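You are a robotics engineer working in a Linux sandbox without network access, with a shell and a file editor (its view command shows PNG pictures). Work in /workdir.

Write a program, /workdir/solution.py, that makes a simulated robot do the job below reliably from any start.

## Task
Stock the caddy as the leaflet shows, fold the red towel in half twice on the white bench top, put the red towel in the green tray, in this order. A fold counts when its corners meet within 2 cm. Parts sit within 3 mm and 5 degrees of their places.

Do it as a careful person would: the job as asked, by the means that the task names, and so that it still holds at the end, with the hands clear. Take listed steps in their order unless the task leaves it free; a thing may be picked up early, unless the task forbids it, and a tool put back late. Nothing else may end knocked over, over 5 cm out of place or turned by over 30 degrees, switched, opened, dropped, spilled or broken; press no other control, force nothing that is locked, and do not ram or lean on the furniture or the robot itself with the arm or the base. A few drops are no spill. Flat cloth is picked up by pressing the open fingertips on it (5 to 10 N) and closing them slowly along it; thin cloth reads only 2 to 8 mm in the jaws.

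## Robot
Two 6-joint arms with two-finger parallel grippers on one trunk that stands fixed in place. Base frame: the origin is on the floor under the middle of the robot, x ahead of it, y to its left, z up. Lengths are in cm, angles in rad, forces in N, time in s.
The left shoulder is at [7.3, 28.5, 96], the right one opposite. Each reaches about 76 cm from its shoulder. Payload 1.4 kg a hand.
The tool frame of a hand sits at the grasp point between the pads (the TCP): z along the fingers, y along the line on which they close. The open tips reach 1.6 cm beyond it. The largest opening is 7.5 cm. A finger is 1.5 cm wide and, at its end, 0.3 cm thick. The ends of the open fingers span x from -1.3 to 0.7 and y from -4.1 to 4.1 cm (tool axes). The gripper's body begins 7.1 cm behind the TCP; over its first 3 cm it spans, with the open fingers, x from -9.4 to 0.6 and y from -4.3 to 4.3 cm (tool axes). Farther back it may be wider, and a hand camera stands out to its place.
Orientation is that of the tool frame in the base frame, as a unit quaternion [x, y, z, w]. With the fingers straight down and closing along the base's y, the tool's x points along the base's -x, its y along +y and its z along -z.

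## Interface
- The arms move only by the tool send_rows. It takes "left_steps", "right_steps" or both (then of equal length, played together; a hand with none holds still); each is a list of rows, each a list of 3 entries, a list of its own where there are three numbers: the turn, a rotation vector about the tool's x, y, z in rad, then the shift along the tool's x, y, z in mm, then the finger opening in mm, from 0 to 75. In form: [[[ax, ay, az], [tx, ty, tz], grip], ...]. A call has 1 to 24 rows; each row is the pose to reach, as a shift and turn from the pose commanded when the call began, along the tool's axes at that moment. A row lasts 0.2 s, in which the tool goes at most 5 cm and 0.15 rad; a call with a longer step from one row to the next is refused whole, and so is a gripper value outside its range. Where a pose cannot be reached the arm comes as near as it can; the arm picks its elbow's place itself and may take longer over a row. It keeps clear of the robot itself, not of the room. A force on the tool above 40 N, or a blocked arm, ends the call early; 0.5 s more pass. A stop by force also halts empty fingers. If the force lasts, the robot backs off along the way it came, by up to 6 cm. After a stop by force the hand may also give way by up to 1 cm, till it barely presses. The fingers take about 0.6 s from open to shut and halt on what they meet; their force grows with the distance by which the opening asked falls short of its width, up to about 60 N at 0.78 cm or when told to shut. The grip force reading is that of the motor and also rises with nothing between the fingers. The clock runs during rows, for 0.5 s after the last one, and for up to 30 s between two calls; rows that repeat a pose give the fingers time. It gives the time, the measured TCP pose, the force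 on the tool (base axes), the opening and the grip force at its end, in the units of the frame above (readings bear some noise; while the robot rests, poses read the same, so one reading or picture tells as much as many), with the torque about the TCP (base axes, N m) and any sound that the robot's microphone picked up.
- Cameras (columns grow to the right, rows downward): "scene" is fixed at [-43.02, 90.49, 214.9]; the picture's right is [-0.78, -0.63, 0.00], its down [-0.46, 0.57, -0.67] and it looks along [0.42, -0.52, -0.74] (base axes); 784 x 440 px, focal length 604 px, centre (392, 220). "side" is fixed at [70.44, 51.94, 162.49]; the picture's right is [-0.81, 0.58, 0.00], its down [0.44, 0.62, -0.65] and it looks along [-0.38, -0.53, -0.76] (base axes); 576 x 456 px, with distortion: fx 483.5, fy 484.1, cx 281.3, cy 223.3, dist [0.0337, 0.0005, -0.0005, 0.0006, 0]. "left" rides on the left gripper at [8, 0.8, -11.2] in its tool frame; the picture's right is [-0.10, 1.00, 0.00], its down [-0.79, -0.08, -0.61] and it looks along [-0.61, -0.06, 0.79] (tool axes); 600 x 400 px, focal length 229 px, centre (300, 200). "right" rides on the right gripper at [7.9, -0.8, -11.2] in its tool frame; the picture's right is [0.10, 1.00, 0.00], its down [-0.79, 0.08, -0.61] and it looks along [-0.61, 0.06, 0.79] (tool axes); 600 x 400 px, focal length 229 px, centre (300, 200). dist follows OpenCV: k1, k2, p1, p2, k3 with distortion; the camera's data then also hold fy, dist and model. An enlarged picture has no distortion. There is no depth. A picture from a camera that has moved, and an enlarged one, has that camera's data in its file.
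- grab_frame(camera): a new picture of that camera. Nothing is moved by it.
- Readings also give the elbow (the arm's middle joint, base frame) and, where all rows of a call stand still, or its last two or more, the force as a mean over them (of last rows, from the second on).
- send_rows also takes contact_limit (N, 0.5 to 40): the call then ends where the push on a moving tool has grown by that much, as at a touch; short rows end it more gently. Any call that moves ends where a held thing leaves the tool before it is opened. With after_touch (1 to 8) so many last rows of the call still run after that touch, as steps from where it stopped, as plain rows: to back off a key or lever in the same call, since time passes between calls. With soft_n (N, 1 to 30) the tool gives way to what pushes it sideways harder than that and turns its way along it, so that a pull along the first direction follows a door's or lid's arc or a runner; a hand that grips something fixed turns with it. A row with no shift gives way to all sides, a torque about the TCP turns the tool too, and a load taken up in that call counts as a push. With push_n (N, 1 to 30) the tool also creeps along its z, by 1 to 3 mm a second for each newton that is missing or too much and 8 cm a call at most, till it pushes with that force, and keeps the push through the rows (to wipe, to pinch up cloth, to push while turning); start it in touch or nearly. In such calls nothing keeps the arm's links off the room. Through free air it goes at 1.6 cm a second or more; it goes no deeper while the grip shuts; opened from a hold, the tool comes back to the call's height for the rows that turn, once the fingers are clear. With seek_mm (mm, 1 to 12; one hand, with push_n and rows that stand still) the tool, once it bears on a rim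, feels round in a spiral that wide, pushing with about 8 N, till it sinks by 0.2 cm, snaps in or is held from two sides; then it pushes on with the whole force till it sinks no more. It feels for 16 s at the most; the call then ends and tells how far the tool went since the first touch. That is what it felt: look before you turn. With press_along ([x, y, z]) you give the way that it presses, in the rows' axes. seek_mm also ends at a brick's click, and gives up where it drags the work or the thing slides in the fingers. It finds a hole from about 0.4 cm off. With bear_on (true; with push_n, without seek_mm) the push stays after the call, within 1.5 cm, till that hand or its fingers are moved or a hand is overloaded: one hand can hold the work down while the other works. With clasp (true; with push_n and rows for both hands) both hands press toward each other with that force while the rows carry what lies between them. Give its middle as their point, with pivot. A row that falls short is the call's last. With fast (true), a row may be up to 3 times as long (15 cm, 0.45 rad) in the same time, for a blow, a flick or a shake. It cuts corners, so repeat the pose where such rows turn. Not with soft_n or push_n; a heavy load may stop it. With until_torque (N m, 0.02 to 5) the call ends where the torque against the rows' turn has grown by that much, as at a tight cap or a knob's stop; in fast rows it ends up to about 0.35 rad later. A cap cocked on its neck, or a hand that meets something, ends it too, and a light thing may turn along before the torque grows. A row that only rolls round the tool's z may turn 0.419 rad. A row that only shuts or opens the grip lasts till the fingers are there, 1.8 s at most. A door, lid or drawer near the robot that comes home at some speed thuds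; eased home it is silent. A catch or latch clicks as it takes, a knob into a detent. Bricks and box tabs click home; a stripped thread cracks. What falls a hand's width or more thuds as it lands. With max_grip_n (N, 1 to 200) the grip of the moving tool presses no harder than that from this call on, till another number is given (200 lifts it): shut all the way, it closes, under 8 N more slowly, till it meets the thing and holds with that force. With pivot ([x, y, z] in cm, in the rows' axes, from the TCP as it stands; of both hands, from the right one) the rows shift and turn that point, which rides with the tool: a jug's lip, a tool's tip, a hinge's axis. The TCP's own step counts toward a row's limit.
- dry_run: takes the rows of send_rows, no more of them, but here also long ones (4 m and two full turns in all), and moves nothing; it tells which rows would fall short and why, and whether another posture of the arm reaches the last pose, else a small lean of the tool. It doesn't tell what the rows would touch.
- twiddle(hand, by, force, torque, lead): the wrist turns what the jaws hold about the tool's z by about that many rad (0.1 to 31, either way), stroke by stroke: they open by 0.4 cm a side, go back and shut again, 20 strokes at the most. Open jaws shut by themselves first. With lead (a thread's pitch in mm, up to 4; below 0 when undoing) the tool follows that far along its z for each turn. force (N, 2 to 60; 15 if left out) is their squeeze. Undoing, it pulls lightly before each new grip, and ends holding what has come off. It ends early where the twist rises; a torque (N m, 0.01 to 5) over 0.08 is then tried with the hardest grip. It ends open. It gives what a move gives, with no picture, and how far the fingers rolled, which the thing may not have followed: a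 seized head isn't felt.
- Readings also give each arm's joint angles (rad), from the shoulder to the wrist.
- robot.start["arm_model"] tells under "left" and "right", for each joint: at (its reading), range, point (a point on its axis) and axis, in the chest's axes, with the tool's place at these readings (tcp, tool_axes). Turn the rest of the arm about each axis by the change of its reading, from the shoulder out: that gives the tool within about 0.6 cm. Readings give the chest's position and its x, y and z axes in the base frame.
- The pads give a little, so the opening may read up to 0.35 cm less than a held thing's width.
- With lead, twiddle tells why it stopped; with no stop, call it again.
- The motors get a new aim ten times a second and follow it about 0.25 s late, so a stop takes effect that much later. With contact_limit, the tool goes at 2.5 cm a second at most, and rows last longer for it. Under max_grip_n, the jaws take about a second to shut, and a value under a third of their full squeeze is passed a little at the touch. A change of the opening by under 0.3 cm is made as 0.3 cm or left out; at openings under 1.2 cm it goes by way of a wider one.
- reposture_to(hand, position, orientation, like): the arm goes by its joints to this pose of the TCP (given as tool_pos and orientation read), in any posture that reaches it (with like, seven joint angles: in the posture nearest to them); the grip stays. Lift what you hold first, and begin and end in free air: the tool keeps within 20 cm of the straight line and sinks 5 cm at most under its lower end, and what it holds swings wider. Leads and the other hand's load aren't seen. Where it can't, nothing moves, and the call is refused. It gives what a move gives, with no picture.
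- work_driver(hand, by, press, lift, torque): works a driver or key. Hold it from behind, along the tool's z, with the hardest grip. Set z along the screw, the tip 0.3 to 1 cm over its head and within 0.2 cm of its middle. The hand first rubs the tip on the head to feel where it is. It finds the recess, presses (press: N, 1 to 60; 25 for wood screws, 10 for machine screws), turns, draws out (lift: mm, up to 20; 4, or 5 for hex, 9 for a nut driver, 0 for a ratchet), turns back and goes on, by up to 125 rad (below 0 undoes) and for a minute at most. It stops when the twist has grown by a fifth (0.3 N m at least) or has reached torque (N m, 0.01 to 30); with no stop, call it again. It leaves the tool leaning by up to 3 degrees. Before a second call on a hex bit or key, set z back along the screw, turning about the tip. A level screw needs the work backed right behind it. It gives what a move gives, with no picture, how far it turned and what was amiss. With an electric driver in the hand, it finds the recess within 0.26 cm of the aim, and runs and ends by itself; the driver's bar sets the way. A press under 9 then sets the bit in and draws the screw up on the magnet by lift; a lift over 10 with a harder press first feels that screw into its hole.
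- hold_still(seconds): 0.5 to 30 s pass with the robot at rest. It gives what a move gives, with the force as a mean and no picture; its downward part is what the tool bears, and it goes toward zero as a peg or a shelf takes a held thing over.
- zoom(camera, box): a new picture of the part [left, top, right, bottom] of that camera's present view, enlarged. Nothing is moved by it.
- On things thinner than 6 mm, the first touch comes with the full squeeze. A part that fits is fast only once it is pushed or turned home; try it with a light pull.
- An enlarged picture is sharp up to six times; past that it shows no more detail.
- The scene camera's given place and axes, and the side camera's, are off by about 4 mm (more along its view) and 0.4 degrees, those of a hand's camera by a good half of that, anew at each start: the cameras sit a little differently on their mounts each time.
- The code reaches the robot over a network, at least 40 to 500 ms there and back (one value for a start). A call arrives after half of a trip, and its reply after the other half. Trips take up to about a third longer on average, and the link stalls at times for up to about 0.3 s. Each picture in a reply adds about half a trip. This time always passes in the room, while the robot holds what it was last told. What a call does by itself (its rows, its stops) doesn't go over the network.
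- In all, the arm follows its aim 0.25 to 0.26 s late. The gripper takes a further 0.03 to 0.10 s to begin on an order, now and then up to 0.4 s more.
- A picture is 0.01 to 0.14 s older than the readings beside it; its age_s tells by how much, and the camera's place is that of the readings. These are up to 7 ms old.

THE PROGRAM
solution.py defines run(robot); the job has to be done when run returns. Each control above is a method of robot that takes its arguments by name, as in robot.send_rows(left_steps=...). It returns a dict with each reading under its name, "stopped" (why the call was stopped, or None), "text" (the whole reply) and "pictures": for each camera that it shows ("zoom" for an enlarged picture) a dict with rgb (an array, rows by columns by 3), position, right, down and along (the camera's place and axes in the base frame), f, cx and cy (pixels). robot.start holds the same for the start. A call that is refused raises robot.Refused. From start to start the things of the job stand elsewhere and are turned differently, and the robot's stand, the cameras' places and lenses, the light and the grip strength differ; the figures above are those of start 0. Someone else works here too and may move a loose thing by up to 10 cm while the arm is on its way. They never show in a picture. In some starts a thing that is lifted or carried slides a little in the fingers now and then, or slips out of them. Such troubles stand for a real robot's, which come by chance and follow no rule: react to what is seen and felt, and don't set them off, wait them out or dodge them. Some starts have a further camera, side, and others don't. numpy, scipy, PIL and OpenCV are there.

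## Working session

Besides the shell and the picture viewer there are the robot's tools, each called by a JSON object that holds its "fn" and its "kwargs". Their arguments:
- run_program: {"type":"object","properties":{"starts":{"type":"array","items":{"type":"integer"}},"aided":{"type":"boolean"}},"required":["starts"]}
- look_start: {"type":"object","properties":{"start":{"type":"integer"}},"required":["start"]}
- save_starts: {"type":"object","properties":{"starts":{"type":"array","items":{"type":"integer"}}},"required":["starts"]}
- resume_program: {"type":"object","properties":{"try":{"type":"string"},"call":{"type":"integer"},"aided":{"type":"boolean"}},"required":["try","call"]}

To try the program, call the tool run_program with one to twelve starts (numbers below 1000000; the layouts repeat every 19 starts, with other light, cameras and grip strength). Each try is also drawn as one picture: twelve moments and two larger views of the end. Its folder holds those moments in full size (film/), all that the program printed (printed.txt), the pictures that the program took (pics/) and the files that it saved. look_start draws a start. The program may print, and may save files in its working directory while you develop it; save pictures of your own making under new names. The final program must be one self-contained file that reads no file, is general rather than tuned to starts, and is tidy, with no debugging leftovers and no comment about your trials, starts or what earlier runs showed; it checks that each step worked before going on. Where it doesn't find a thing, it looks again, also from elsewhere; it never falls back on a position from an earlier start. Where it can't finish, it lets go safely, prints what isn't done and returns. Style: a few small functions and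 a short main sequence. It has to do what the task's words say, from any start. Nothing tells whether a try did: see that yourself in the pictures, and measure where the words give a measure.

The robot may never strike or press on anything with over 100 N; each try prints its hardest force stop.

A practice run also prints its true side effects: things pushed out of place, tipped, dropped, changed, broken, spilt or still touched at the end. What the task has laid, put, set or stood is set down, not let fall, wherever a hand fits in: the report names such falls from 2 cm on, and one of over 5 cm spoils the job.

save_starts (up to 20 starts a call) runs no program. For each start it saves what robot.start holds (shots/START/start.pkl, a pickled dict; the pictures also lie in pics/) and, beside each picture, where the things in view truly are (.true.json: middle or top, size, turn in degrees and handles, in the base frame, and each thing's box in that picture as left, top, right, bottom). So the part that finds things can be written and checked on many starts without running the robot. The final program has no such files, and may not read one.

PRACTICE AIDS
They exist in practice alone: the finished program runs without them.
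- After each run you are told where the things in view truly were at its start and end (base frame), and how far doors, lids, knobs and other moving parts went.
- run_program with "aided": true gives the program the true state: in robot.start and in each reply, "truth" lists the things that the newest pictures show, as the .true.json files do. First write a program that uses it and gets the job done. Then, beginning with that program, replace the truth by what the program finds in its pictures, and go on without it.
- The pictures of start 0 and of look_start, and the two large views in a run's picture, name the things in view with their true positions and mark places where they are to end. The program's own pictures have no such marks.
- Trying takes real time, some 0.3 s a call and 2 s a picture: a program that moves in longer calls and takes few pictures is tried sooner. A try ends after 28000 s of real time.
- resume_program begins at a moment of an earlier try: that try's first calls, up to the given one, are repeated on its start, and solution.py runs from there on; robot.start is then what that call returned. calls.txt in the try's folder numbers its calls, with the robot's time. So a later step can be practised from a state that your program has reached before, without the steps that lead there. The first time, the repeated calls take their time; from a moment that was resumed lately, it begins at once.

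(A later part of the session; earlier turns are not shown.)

```bash
cd /workdir; wc -l src/*; cat dev/build.sh; cat src/i_cloth.py src/j_towel.py
```

```text
  161 src/a_geometry.py
  214 src/b_vision.py
  185 src/c_rig.py
  180 src/d_items.py
  123 src/e_survey.py
   60 src/f_plan.py
  259 src/g_stock.py
  127 src/h_patch.py
  117 src/i_cloth.py
  202 src/j_towel.py
 1628 total
#!/bin/bash
# build.sh [extra dev files...]
cd /workdir; cat src/[a-y]_*.py "$@" > solution.py; python3 -m py_compile solution.py && wc -l solution.py


# ---------------------------------------------------------------- handling cloth

def jaws(hand, xy, lift, yaw, tilt, lean=0.0, most=60):
    """The tool pose with the fingertips over a place, tilted as nearly so as reach and the robot's body allow; None if there is none."""
    tip = np.array([*xy[:2], BENCH + lift])
    for angle in sorted(range(-16, most + 1, 2), key=lambda angle: abs(angle - tilt)):
        T = tool((0, 0, 0), yaw, angle, lean)
        T = shifted(T, tip + UP * 0.6 * abs(np.sin(np.radians(angle))) - apply(T, (0, 0, 1.6)))
        if reachable(hand, T) and min(gap(apply(T, hand_points(hand, 4)), *box).min() for box in (PLATE, POST[hand])) > 2.5:
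            return T
    return None


def fingertips(hand, xy, lift, yaw, tilt=4, lean=0.0):
    """The same, with the yaw giving way toward the arm's own direction where it must."""
    toward = (bearing(hand, xy) - yaw + 180) % 360 - 180
    for share in np.arange(0, 1.01, 0.1):
        T = jaws(hand, xy, lift, yaw + share * toward, tilt, lean * (1 - share), 70 if abs(toward) * (1 - share) < 35 else 40)
        if T is not None:
            return T
    for turn in (20, -20, 40, -40, 60, -60):
        T = jaws(hand, xy, lift, yaw + turn, tilt)
        if T is not None:
            return T
    raise Failed(f"{np.round(xy)} is out of the {hand} hand's reach")


def tips(rig, hand):
    return apply(rig.at(hand), (0, 0, 1.6))


def at_spots(spots, lift):
    """The tool poses over each hand's spot, which is a place, a yaw and a tilt."""
    return {hand: fingertips(hand, xy, lift, yaw, tilt) for hand, (xy, yaw, tilt) in spots.items()}


def carry(rig, stages, speed):
    """Take the hands through their poses stage by stage."""
    stopped = rig.move({hand: [stage[hand] for stage in stages] for hand in stages[0]}, speed)
    if stopped:
        raise Failed(stopped)


def hover(rig, spots, opening):
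    """Bring each hand's open fingers over its spot; an idle hand gets out of the way."""
    rig.opening.update(dict.fromkeys(spots, opening))
    travel(rig, {**{hand: parked(hand) for hand in SIDE if rig.opening[hand]}, **at_spots(spots, 19)})
    carry(rig, [at_spots(spots, 6)], 15)


def press(rig, poses, depth):
    """Come down on the bench at these poses; the arms are soft, so aiming below it presses lightly."""
    for up, speed in ((2.0, 7), (-depth, 3.5)):
        rig.move({hand: [shifted(T, UP * up)] for hand, T in poses.items()}, speed)


def gather(rig, poses, depth, drift=(0, 0, 0)):
    """Close the pressing fingertips slowly, the hands drifting so far for each cm of closing."""
    for _ in range(4):
        start = max(map(rig.width, poses))
        openings = [*np.arange(start - 0.5, 0.9, -0.5), 0]
        path = [pose(np.multiply(drift, start - max(width, 0.8))) for width in [start] + openings]
        if not rig.send({hand: [way @ rig.read(hand) for way in path] for hand in poses}, openings, max_grip_n=200):
            break
        rig.move({hand: [shifted(raised(rig.at(hand), T[2, 3]), -UP * depth)] for hand, T in poses.items()}, 7)
    rig.grip(poses, [0])


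def pinch(rig, spots, depth=1.8):
    """Pinch up the cloth at each hand's spot and lift it a little."""
    press(rig, at_spots(spots, 0), depth)
    gather(rig, at_spots(spots, 0), depth)
    rig.shift(spots, [UP * (depth + 2.5)], 7)
    if not all(map(rig.holds, spots)):
        raise Failed("the fingers hold no cloth")


def let_go(rig, hands, opening=3.0, back=(0, 0)):
    rig.grip(hands, list(np.linspace(0, opening, 4)[1:]))
    rig.shift(hands, [(*back, 4)], 6)
    rise(rig, hands)


def holding(hand, xy, lift, yaw, lean=0.0, spare=0.0):
    """A tool pose for carrying cloth, with the fingertips over a place and some reach to spare."""
    out = np.r_[spare * ray(bearing(hand, xy)), 0]
    tip, T = np.array([*xy[:2], BENCH + lift]) + out, tool((0, 0, 0), yaw, 4, lean)
    try:
        return shifted(within_reach(hand, shifted(T, tip - apply(T, (0, 0, 1.6))), pivot=tip), -out)
    except Failed:
        return fingertips(hand, xy, lift, yaw, 4, lean)


def astride(hand, edge, inward, lean, opening, depth, lift):
    """The tool pose that leans toward an edge of cloth, with its lower fingertip that deep under the edge."""
    across = np.r_[inward * np.cos(np.radians(lean)), np.sin(np.radians(lean))]
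    middle = np.r_[edge + inward * depth, lift] + across * (opening / 2 + 0.3)
    return fingertips(hand, middle[:2], middle[2], heading(inward) + 90 * SIDE[hand], 4, -SIDE[hand] * lean)


def nip(rig, hand, edge, inward, lean, opening):
    """Pin the cloth with one finger and sweep its edges up with the other."""
    poses = {hand: astride(hand, edge, inward, lean, opening, -1, 0)}
    press(rig, poses, 1.6)
    gather(rig, poses, 1.6, np.r_[inward * np.cos(np.radians(lean)), -0.6 * np.sin(np.radians(lean))] / 2)


def unhand(rig, hand, outward):
    """Let go of an edge that has been laid down, leaving the finger on the cloth's side where it is."""
    T = rig.read(hand)
    across = T[:3, 1] * np.sign(T[:2, 1] @ outward)
    way = np.r_[across[:2], abs(across[2])] / 2
    rig.send({hand: [shifted(T, way * w) for w in (0, 0.3, 1.2, 2.2, 2.2)]}, [1.3, 2.2, 3.2, 3.2])
    rig.shift([hand], [(*(outward * far), up) for far, up in ((2, 0.8), (4, 1.2), (5, 5))], 6)
    rise(rig, [hand])


# ---------------------------------------------------------------- folding the towel

GRIP_IN = 5.0
VAR = dict(tilt=22, crease=14.6, near=25.5, lean=6, open=4.6, high=36)


class Site:
    """The free part of the bench: how near the robot a thing may lie, and where the caddy and the tray leave room."""

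    def __init__(self, rig):
        self.right = caddy_bounds(rig)[:, 1].max()
        self.tray = find_tray(rig)
        self.left = min(self.tray.outline[:, 1].min(), self.right + 52)
        self.y = (self.left + self.right) / 2
        self.near = max(bench_edge(rig, self.y) + 3.5, 24.5)
        self.spreads = 0


def abreast(x, y, lift, width, yaw, lean=0.0):
    """Both hands' poses for carrying cloth between them."""
    return {hand: holding(hand, (x, y + side * width / 2), lift, -side * yaw, side * lean) for hand, side in SIDE.items()}


def span(rig):
    return norm(tips(rig, "left") - tips(rig, "right"))


def take_corner(rig, hand, cloth, corner):
    """Pinch the cloth just inside a corner, after a closer look. The tilt keeps the fingers off folds farther in. Returns the spot."""
    inward = unit(cloth.middle - corner)
    yaw = np.clip(heading(inward), -50, 50) if inward[0] > 0 else np.clip(heading(inward), -90, 90)
    tilt = VAR["tilt"] if hand == "left" else 4
    hover(rig, {hand: (corner + 1.2 * inward, yaw, tilt)}, 3.8)
    off = see_towel(rig, hand, 0.4, corner).outline - corner
    tip = off[(off @ inward + 0.4 * norm(off, axis=1)).argmin()]
    if norm(tip) > 4:
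        raise Failed("the towel's corner is not where it was")
    spot = corner + tip + 1.2 * inward, yaw, tilt
    pinch(rig, {hand: spot})
    return spot


def take_side(rig, cloth, corners):
    """Pinch the right corner, draw it away until the other hand has room, and pinch the left one. Returns the hands' spots."""
    xy, yaw, tilt = take_corner(rig, "right", cloth, corners["right"])
    away = xy - corners["left"]
    xy = xy + unit(away) * max(27 - norm(away), 0)
    xy[0] = max(xy[0], 27)
    carry(rig, [at_spots({"right": (xy, yaw, tilt)}, 7)], 8)
    return {"right": (xy, yaw, tilt), "left": take_corner(rig, "left", cloth, corners["left"])}


def long_side(site, cloth):
    """The corners by which to lift the towel: the near ones, unless those lie too close to the robot or have not served."""
    if cloth.area > 0.7 * LONG * SHORT:
        return cloth.corners(-1 if min(corner[0] for corner in cloth.corners(-1).values()) > VAR["near"] else 1)
    return cloth.other_corners() if site.spreads else cloth.near_corners()


def spread(rig, site, cloth):
    """Lift the towel by two corners, draw it taut and drag it down flat toward the robot."""
    spots = take_side(rig, cloth, long_side(site, cloth))
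    x, across = max(site.near + 9, 35), unit(spots["left"][0] - spots["right"][0])
    width, yaw = max(27, span(rig) - 2), 45 if abs(spots["left"][1]) < 70 else 70
    middle = np.array([max(x - 2, (spots["left"][0] + spots["right"][0])[0] / 2), site.y])
    wide = {hand: (middle + SIDE[hand] * across * width / 2, *spot[1:]) for hand, spot in spots.items()}
    carry(rig, [at_spots(spots, 8), at_spots(wide, 17), abreast(x, site.y, 31, max(33, width), yaw)], 11)
    site.spreads += 1
    while span(rig) < 37.5:
        width = span(rig)
        carry(rig, [abreast(x, site.y, 31, width + 1.4, yaw)], 5)
        if span(rig) < width + 0.7:
            break
    width, far = span(rig) - 0.8, min(site.near + 35.5, 71)
    way = [(far + 2, 30.5), (far - 4, 26), (site.near + 20, 20), (site.near + 10, 9.5), (site.near + 3.5, 3.5), (site.near, 1.2)]
    carry(rig, [abreast(x, site.y, lift, width, yaw) for x, lift in way], 11)
    let_go(rig, SIDE, 3, (-1.5, 0))
    return np.array([site.near + SHORT / 2, site.y])


def lies_flat(cloth, slack):
    """Whether the towel lies open with its long sides across, its short sides straight and shortened by no more than the slack."""
    far, near = [cloth.far_corner(side) for side in SIDE.values()], cloth.corners(-1).values()
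    square = all(abs(back @ inward) < 0.22 and norm(cloth.along(tip, back, 17) - tip - 17 * back) < 0.9
                 and SHORT - slack < norm(other - tip) < SHORT + 2 for (tip, back, inward), other in zip(far, near))
    return square and abs(norm(far[0][0] - far[1][0]) - LONG) < 1.6 and cloth.area > 0.88 * LONG * SHORT


def crease_spot(cloth, hand):
    """The spot just inside the middle of the open towel's short side."""
    tip, back, _ = cloth.far_corner(SIDE[hand])
    middle = cloth.along(tip, back, VAR["crease"])
    inward = SIDE[hand] * np.array([-back[1], back[0]])
    return middle + 1.8 * inward, heading(inward), 4


def fold_open(rig, site, cloth):
    """The first fold: lift the towel by its middle line, so that the halves hang even, and lay it down with the crease near."""
    spots = {hand: crease_spot(cloth, hand) for hand in SIDE}
    hover(rig, spots, 4.5)
    closer = {hand: crease_spot(see_towel(rig, hand, 0.4, spots[hand][0]), hand) for hand in SIDE}
    if max(norm(closer[hand][0] - spots[hand][0]) for hand in SIDE) > 2:
        raise Failed("the towel is not where it was")
    pinch(rig, closer)
    x, end = (closer["left"][0] + closer["right"][0])[0] / 2, max(site.near + 2, 31.5)
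    y, width = site.left - LONG / 2 - 1.7, LONG - 3.6
    carry(rig, [abreast(x, y, lift, width, 90) for lift in (8, 17)], 8)
    way = [(20, 16, 0), (17, 12, 0), (10, 8, 0.3), (5.5, 4.7, 0.7), (2.5, 3.2, 1), (0, 1.6, 1)]
    carry(rig, [abreast(end + ahead, y, lift, width, 90, lean * 35) for ahead, lift, lean in way], 9)
    let_go(rig, SIDE, 4.5, (-4, 0))
    return np.array([end + SHORT / 4, y])


def take_end(rig, hand, cloth, level, lean, opening, least):
    """Nip all layers of the folded towel at its end on the hand's side, near the loose corners."""
    for closer in (False, True):
        tip, back, inward = cloth.far_corner(SIDE[hand])
        edge = cloth.along(tip, back, GRIP_IN)
        if not closer:
            rig.opening[hand] = opening
            travel(rig, {other: astride(hand, edge, inward, lean, opening, -1, 15) if other == hand else parked(other) for other in SIDE})
            cloth = see_towel(rig, hand, level, edge)
    nip(rig, hand, edge, inward, lean, opening)
    if rig.width(hand) < least:
        unhand(rig, hand, -inward)
        raise Failed("the fingers do not hold all layers")
    return tips(rig, hand)[:2]


def fold_strip(rig, site, cloth):
    """The second fold: draw the strip within the right hand's reach and lay its right end on its left."""
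    def over(xy, lift, lean):
        return {"right": holding("right", xy, lift, 0, lean, 3)}

    def target():
        tip, back, inward = see_towel(rig, "right", 1.0, tips(rig, "right")).far_corner(1, 0.3)
        return tip + GRIP_IN * back, inward

    x, y = take_end(rig, "right", cloth, 0.8, VAR["lean"], VAR["open"], 0.55)
    high, top = VAR["high"], site.right + 24
    carry(rig, [over((x, y + 1), 5, 6), over((x, y + 3), 14, 4), over((x, (y + top) / 2 + 3), 28, 2), over((x, top), high, 0)], 8)
    carry(rig, [over((x, top - aside), 23 + share * (high - 23), 0) for aside, share in ((3, 0.8), (9, 0.5), (16, 0.2), (21.5, 0))], 8)
    end, inward = target()
    if abs(end[0] - x) > 5 or inward[1] > -0.9:
        raise Failed("the strip does not lie straight")
    way = [(21, 17, 0), (15, 14.5, -9), (10, 10, -18), (6.5, 6, -27), (4.5, 3.4, -30)]
    carry(rig, [over(end + short * inward, lift, lean) for short, lift, lean in way], 8)
    lay_end(rig, end, inward)
    return end + inward * LONG / 4 - (2, 0)


def lay_end(rig, end, inward):
    carry(rig, [{"right": holding("right", end + (VAR["open"] - 2) * inward, 2.5, 0, -30, 3)}], 4)
    unhand(rig, "right", -inward)


def fold_towel(rig, site):
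    """Do whatever step the towel's shape calls for until it lies folded twice. Returns it as seen then."""
    middle = np.array([site.near + SHORT / 2, site.y])
    for _ in range(7):
        cloth = find_towel(rig, middle)
        if cloth.measures((LONG / 2, SHORT / 2), 3):
            return cloth
        step = fold_strip if cloth.measures((LONG, SHORT / 2), 2.5) else fold_open if lies_flat(cloth, 1.2 if site.spreads < 3 else 5) else spread
        try:
            middle = step(rig, site, cloth)
        except Failed:
            middle = cloth.middle
            set_down(rig)
    raise Failed("the towel is not folded")


def set_down(rig):
    """Lower whatever cloth the hands hold to the bench, let go of it and rise."""
    hands = [hand for hand in SIDE if rig.opening[hand] == 0]
    if hands:
        rig.move({hand: [raised(rig.at(hand), min(rig.at(hand)[2, 3], BENCH + 7))] for hand in hands}, 10)
        let_go(rig, hands)
    rise(rig, SIDE)


def lay_in_tray(rig, site, cloth):
    """Carry the folded towel by its loose end and lay it along the tray, fold first."""
    def over(xy, lift, yaw, lean):
        return {"left": holding("left", xy, lift, yaw, lean)}

    tray = find_tray(rig)
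    x, y = take_end(rig, "left", cloth, 1.5, 12, 7.0, 0.95)
    carry(rig, [over((x, y - 1), 5, 0, -10), over((x, y - 6), 12, 0, -5), over((x, y - 11), 25, 0, 0)], 8)
    along, aside = ray(tray.yaw), ray(tray.yaw + 90)
    end = tray.middle - 6.3 * along + (SHORT / 4 - GRIP_IN + 0.8) * aside
    way = [(19.5, 24.5, 0), (19, 18.5, 0), (14, 12.6, -8), (7.1, 6.7, -20), (2.5, 3.8, -28), (0, 2.2, -28)]
    stages = [over(end + ahead * along, lift, tray.yaw + 90, lean) for ahead, lift, lean in way]
    carry(rig, [over((tips(rig, "left")[:2] + end + 16 * along) / 2, 26, 45, 0), stages[0]], 12)
    carry(rig, stages[1:], 8)
    rig.grip(["left"], [1.3, 2.2, 3.2])
    rig.shift(["left"], [(*(-1.5 * along), 4)], 6)
    overlook(rig, tray.middle, ["left"])
    packet = see_towel(rig, "left", 1.8, tray.middle)
    return packet.measures((LONG / 2, SHORT / 2), 3) and norm(packet.middle - tray.middle) < 4
```

```bash
cd /workdir; cat src/a_geometry.py src/c_rig.py
```

```text
"""Stock the caddy as the leaflet shows, fold the red towel twice and lay it in the green tray.

Lengths are in cm, in the base frame. A pose is a 4x4 matrix.
"""
from contextlib import suppress

import cv2
import numpy as np
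from numpy.linalg import inv, norm
from scipy import ndimage, optimize
from scipy.spatial.transform import Rotation

BENCH = 74.0
UP = np.array([0.0, 0.0, 1.0])
SIDE = {"left": 1, "right": -1}


class Failed(Exception):
    """A step could not be done."""


# ---------------------------------------------------------------- geometry

def pose(place=(0, 0, 0), turn=(0, 0, 0)):
    """A pose from a place and a rotation vector or matrix."""
    T = np.eye(4)
    T[:3, 3] = place
    T[:3, :3] = turn if np.ndim(turn) == 2 else cv2.Rodrigues(np.array(turn, float))[0]
    return T


def twist(T):
    """The rotation vector and the shift of a pose."""
    return np.r_[Rotation.from_matrix(T[:3, :3]).as_rotvec(), T[:3, 3]]


def nudged(T, step):
    return T @ pose(step[3:], step[:3])


def shifted(T, by):
    return pose(by) @ T


def turned(T, turn, pivot):
    """The pose turned about a point by a rotation vector in base axes."""
    return pose(pivot, turn) @ shifted(T, np.negative(pivot))


def raised(T, z):
    return shifted(T, UP * (z - T[2, 3]))


def angle_between(A, B):
    return np.degrees(norm(twist(inv(A) @ B)[:3]))


def apart(A, B, lever=12):
    """How far two poses are from each other, a turn counting as the way that the end of a lever goes."""
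    return norm(twist(inv(A) @ B) * np.repeat([lever, 1], 3))


def apply(T, points):
    return np.asarray(points, float) @ T[:3, :3].T + T[:3, 3]


def unit(v):
    return v / (norm(v, axis=-1, keepdims=True) + 1e-9)


def heading(v):
    return np.degrees(np.arctan2(v[1], v[0]))


def ray(angle):
    return np.stack([np.cos(np.radians(angle)), np.sin(np.radians(angle))], -1)


def standing(xy, yaw=0.0, z=BENCH):
    return pose([xy[0], xy[1], z], UP * np.radians(yaw))


def tool(place, yaw=0.0, tilt=0.0, lean=0.0):
    """A tool pose: fingers down, camera looking along yaw, tips swung forward by tilt and sideways by lean."""
    R = Rotation.from_euler("ZYX", [yaw, -tilt, lean], degrees=True).as_matrix()
    return pose(place, R @ np.diag([-1.0, 1.0, -1.0]))


def grid(*axes):
    return np.stack(np.meshgrid(*axes, indexing="ij"), -1)


# ---------------------------------------------------------------- arm model

SHOULDER, UPPER, FORE, WRIST, TCP = 2.0, 26.4, (24.5, 6.0), 7.4, (4.4, 0.0, 16.63)
JOINT_LOW = np.array([-2.5, -1.45, 0.6, -1.48, 0.15, -1.97])
JOINT_HIGH = np.array([2.5, 2.0, 2.8, 1.48, 3.0, 1.97])
FOOT = {hand: pose((6, 30 * side, 96)) for hand, side in SIDE.items()}


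def forward(q):
    """The tool's pose from the arm's foot, for joints swing, shoulder, elbow, pitch, side and roll."""
    T = pose(turn=(0, 0, q[0])) @ pose((SHOULDER, 0, 0), (0, q[1], 0))
    T = T @ pose((0, 0, UPPER), (0, q[2] - np.pi / 2, 0)) @ pose((FORE[0], 0, FORE[1]), (0, q[3], 0))
    T = T @ pose((WRIST, 0, 0), (0, 0, q[4] - np.pi / 2)) @ pose(turn=(0, np.pi / 2, 0))
    return T @ pose(turn=(0, 0, q[5])) @ pose(TCP)


def inverse(T):
    """The joints for a tool pose from the arm's foot; beyond its reach the elbow is straight."""
    x, z = T[:3, 0], T[:3, 2]
    wrist = apply(T, np.negative(TCP))
    swing = np.arctan2(wrist[1], wrist[0])
    out = np.array([np.cos(swing), np.sin(swing), 0])
    pitch = np.arctan2(-z[2], z @ out)
    side = np.arcsin(np.clip(z[1] * out[0] - z[0] * out[1], -1, 1))
    far = np.hypot(*wrist[:2]) - SHOULDER - WRIST * np.cos(pitch)
    high = wrist[2] + WRIST * np.sin(pitch)
    fore = np.hypot(*FORE)
    bend = np.arccos(np.clip((far ** 2 + high ** 2 - UPPER ** 2 - fore ** 2) / (2 * UPPER * fore), -1, 1))
    shoulder = np.arctan2(far, high) - np.arctan2(fore * np.sin(bend), UPPER + fore * np.cos(bend))
    elbow = bend + np.arctan2(FORE[1], FORE[0])
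    under = -np.sin(pitch) * out - np.cos(pitch) * UP
    roll = np.arctan2(np.linalg.det([x, z, under]), x @ under)
    return np.array([swing, shoulder, elbow, pitch - shoulder - elbow + np.pi / 2, np.pi / 2 + side, roll])


def joints(hand, T):
    return inverse(inv(FOOT[hand]) @ T)


def reachable(hand, T, slack=0.0):
    q = joints(hand, T)
    return bool((q > JOINT_LOW - slack).all() and (q < JOINT_HIGH + slack).all())


def within_reach(hand, T, most=70, pivot=None, slacks=(0.0, 0.08)):
    """The pose with the fingers swung away from the arm's foot, or toward it, just far enough to reach it."""
    axis = np.cross(unit((T[:3, 3] - FOOT[hand][:3, 3]) * [1, 1, 0]), UP)
    for slack in slacks:
        for angle in np.radians(sorted(np.arange(-(most // 3) * 1.5, most + 1, 1.5), key=abs)):
            swung = turned(T, angle * axis, T[:3, 3] if pivot is None else pivot)
            if reachable(hand, swung, slack):
                return swung
    raise Failed(f"{T[:3, 3].round()} is out of the {hand} hand's reach")


def finger_points(opening, side):
    z = np.arange(1.6, -6.3, -0.65)
    front = np.interp(-z, [-1.6, 3.1, 4.9], [-0.7, -4.6, -9.2])
    thick = np.interp(-z, [-1.6, 6.2], [0.35, 2.9])
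    return np.array([(x, side * (opening / 2 + t), at) for at, f, full in zip(z, front, thick)
                     for x in np.linspace(f, 0.6, int(2.6 - f / 1.2)) for t in (0, full)])


def hand_points(hand, opening):
    """Points over the fingers, the palm and the camera, in the tool's frame."""
    palm = grid(np.linspace(-9.4, 0.6, 9), np.linspace(-4.3, 4.3, 9), [-6.2, -9.5]).reshape(-1, 3)
    camera = grid([6.3, 8, 9.7], np.array([-1.4, 0, 1.4]) + 0.8 * SIDE[hand], [-9.5, -11.2, -12.9]).reshape(-1, 3)
    stalk = grid(np.arange(1, 7), [0], [-11.5]).reshape(-1, 3)
    return np.concatenate([finger_points(opening, -1), finger_points(opening, 1), palm, camera, stalk])


# ---------------------------------------------------------------- the robot

# What the pictures have to show: each arm's joint offsets, foot and camera mount; the fixed cameras' places;
# the play that differs from one picture to the next; and the caddy's place and turn.
SPREAD = {"left": [0.015, 0.015, 0.015, 0.04, 0.03, 0.05] + [0.008] * 3 + [0.4] * 3 + [0.004] * 3 + [0.2] * 3,
          "scene": [0.007] * 3 + [0.4, 0.4, 0.8], "play": [0.003] * 3 + [0.07] * 3, "caddy": [5.0, 5.0, 10.0]}
SPREAD.update(right=SPREAD["left"], side=SPREAD["scene"])
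ENDS = np.cumsum([len(v) for v in SPREAD.values()])
PART = {name: slice(end - len(SPREAD[name]), end) for name, end in zip(SPREAD, ENDS)}


class Calibration:
    """A Kalman filter for the gap between the readings and the truth, fed with pictures of the caddy."""

    def __init__(self, mounts):
        self.mounts = mounts
        self.errors = np.zeros(ENDS[-1])
        self.doubt = np.diag(np.concatenate(list(SPREAD.values())) ** 2)

    def reset(self, part, value=0.0):
        self.errors[PART[part]] = value
        self.doubt[PART[part]] = self.doubt[:, PART[part]] = 0
        self.doubt[PART[part], PART[part]] = np.diag(np.square(SPREAD[part]))

    def true_tool(self, hand, read, errors=None):
        e = (self.errors if errors is None else errors)[PART[hand]]
        q = joints(hand, read)
        return nudged(FOOT[hand], e[6:12]) @ forward(q + e[:6]) @ inv(FOOT[hand] @ forward(q)) @ read

    def read_tool(self, hand, true):
        read = true
        for _ in range(3):
            read = read @ inv(self.true_tool(hand, read)) @ true
        return read

    def camera(self, name, read, errors=None):
        e = self.errors if errors is None else errors
        if name in SIDE:
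            read = self.true_tool(name, read @ inv(self.mounts[name]), e) @ self.mounts[name]
        return nudged(read, e[PART[name]][-6:] + e[PART["play"]])

    def caddy(self, errors=None):
        x, y, yaw = (self.errors if errors is None else errors)[PART["caddy"]]
        return standing((x, y), yaw, BENCH + CADDY[2])

    def learn(self, view, guess=None, nudge=0.0):
        """Fit the pockets' rims, which may have been nudged, and learn from it. Returns the share of edges that fit."""
        def seen(errors):
            return inv(self.camera(view.camera, view.read, errors)) @ self.caddy(errors)

        self.reset("play")
        self.doubt[PART["caddy"], PART["caddy"]] += np.diag(np.square([nudge, nudge, 3 * nudge]))
        view.T, before = self.camera(view.camera, view.read), seen(self.errors)
        H = np.stack([twist(inv(before) @ seen(self.errors + d)) / 1e-4 for d in 1e-4 * np.eye(ENDS[-1])], 1)
        prior = H @ self.doubt @ H.T
        x, left, share = fit_outline(view, rims_outline(POCKETS), self.caddy(), prior, 0.45, guess)
        if share > 0.3:
            gain = self.doubt @ H.T @ inv(prior)
            self.errors += gain @ x
            self.doubt -= gain @ (prior - left) @ gain.T
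            view.T = self.caddy() @ inv(nudged(before, x))
            self.reset("play")
        return share


class Rig(Calibration):
    """The robot, moved and read in true poses."""

    def __init__(self, robot):
        self.robot, self.now, self.lenses = robot, robot.start, robot.start["pictures"]
        super().__init__({hand: inv(self.read(hand)) @ camera_pose(self.lenses[hand]) for hand in SIDE})
        self.opening = {hand: 7.5 for hand in SIDE}
        self.whites = {}

    def read(self, hand):
        return pose(self.now[hand + "_tool_pos"], Rotation.from_quat(self.now[hand + "_orientation"]).as_matrix())

    def at(self, hand):
        return self.true_tool(hand, self.read(hand))

    def width(self, hand):
        return self.now[hand + "_width"]

    def holds(self, hand):
        return self.opening[hand] == 0 and self.width(hand) > 0.1

    def send(self, paths, openings=None, **options):
        """Play each hand's poses, the first being where it is. Returns why it stopped, if it did.

        Rows count from the last command, so whatever the arm hangs behind that is made up for on the way.
        """
        rows = {}
        for hand, path in paths.items():
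            grips = [self.opening[hand]] * len(path) if openings is None else openings
            rows[hand + "_steps"] = [row(twist(inv(path[0]) @ T), grip) for T, grip in zip(path[1:], grips)]
            self.opening[hand] = grips[-1]
        self.now = self.robot.send_rows(**rows, **options)
        return self.now["stopped"]

    def route(self, goals, speed, by_joints):
        """Each hand's poses row by row, and for each row how many of the goals are behind it."""
        paths, passed = {hand: [self.read(hand)] for hand in goals}, [0]
        for k, targets in enumerate(zip(*goals.values())):
            legs = {hand: leg(hand, paths[hand][-1], self.read_tool(hand, T), by_joints) for hand, T in zip(goals, targets)}
            steps = np.array([twist(inv(at(t)) @ at(t + 0.1)) for at in legs.values() for t in np.arange(10) / 10])
            count = int(10 * max(norm(steps[:, :3], axis=1).max() / 0.13, norm(steps[:, 3:], axis=1).max() * 5 / speed))
            for hand, at in legs.items():
                paths[hand] += [at(t) for t in np.linspace(0, 1, count + 2)[1:]]
            passed += [k] * count + [k + 1]
        return {hand: path[:25] for hand, path in paths.items()}, passed[:25]

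    def move(self, goals, speed=18.0, by_joints=False):
        """Take the hands through their true poses together, in straight lines or joint by joint. Returns what stopped them."""
        laden = [hand for hand in goals if self.opening[hand] == 0]
        for _ in range(20):
            paths, passed = self.route(goals, speed, by_joints)
            stopped = self.send(paths)
            misses = np.max([[apart(self.read(hand), T) for T in path] for hand, path in paths.items()], 0)
            if stopped and ("left the tool" not in stopped or not all(map(self.holds, laden))):
                return stopped
            fell_short = not stopped and misses[-1] > 4
            if fell_short and by_joints and misses[0] < 1:
                break
            by_joints = by_joints or fell_short
            goals = {hand: poses[passed[misses[:-1].argmin() if stopped or fell_short else -1]:] for hand, poses in goals.items()}
            if not any(goals.values()):
                return None
        return "the way is blocked"

    def shift(self, hands, offsets, speed):
        """Take the hands through these offsets from where they are."""
        return self.move({hand: [shifted(self.at(hand), by) for by in offsets] for hand in hands}, speed)

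    def grip(self, hands, openings, **options):
        return self.send({hand: [np.eye(4)] * (len(openings) + 1) for hand in hands}, openings, **options)

    def picture(self, camera, points):
        lens = self.lenses[camera]
        size = np.array(lens["rgb"].shape[1::-1])
        if points is None and camera in SIDE:
            return self.robot.grab_frame(camera=camera)["pictures"][camera]
        box = [0, 0, *(size - 1)]
        if points is not None:
            read = self.read(camera) @ self.mounts[camera] if camera in SIDE else camera_pose(lens)
            p = apply(inv(self.camera(camera, read)), points).reshape(-1, 3)
            uv = np.clip([lens["cx"], lens["cy"]] + lens["f"] * p[:, :2] / np.maximum(p[:, 2:], 0.5), 0, size)
            half = size / 2 * np.clip((np.ptp(uv, axis=0) / size).max() * 1.1, 0.2, 0.99)
            middle = np.clip((uv.min(0) + uv.max(0)) / 2, half + 0.5, size - half - 0.5)
            box = [*(middle - half), *(middle + half)]
        return self.robot.zoom(camera=camera, box=[float(v) for v in box])["pictures"]["zoom"]

    def look(self, camera, points=None):
        """A picture from a camera that is at rest, enlarged round the points if any are given."""
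        if camera in SIDE and joints(camera, self.read(camera))[2] < 0.9:
            self.now = self.robot.hold_still(seconds=2)
        for _ in range(4):
            picture = self.picture(camera, points)
            if camera not in SIDE or apart(self.read(camera) @ self.mounts[camera], camera_pose(picture), 25) < 0.2:
                break
            self.now = self.robot.hold_still(seconds=1)
        return self.view(camera, picture)

    def view(self, camera, picture):
        view = View(camera, picture, self.camera(camera, camera_pose(picture)), self.whites.get(camera))
        self.whites[camera] = view.white
        if camera in SIDE:
            view.hide_hand(inv(self.mounts[camera]), self.width(camera))
        return view


def row(step, opening):
    return [step[:3].tolist(), (10 * step[3:]).tolist(), 10 * float(opening)]


def leg(hand, start, end, by_joints):
    """The way from one pose to another, which leans if the joints' ranges call for that, as a function of its share done."""
    with suppress(Failed):
        end = within_reach(hand, end, slacks=[0.03])
    if not by_joints:
        step = twist(inv(start) @ end)
        return lambda t: nudged(start, t * step)
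    a, b = joints(hand, start), joints(hand, end)
    return lambda t: FOOT[hand] @ forward(a + t * (b - a))
```

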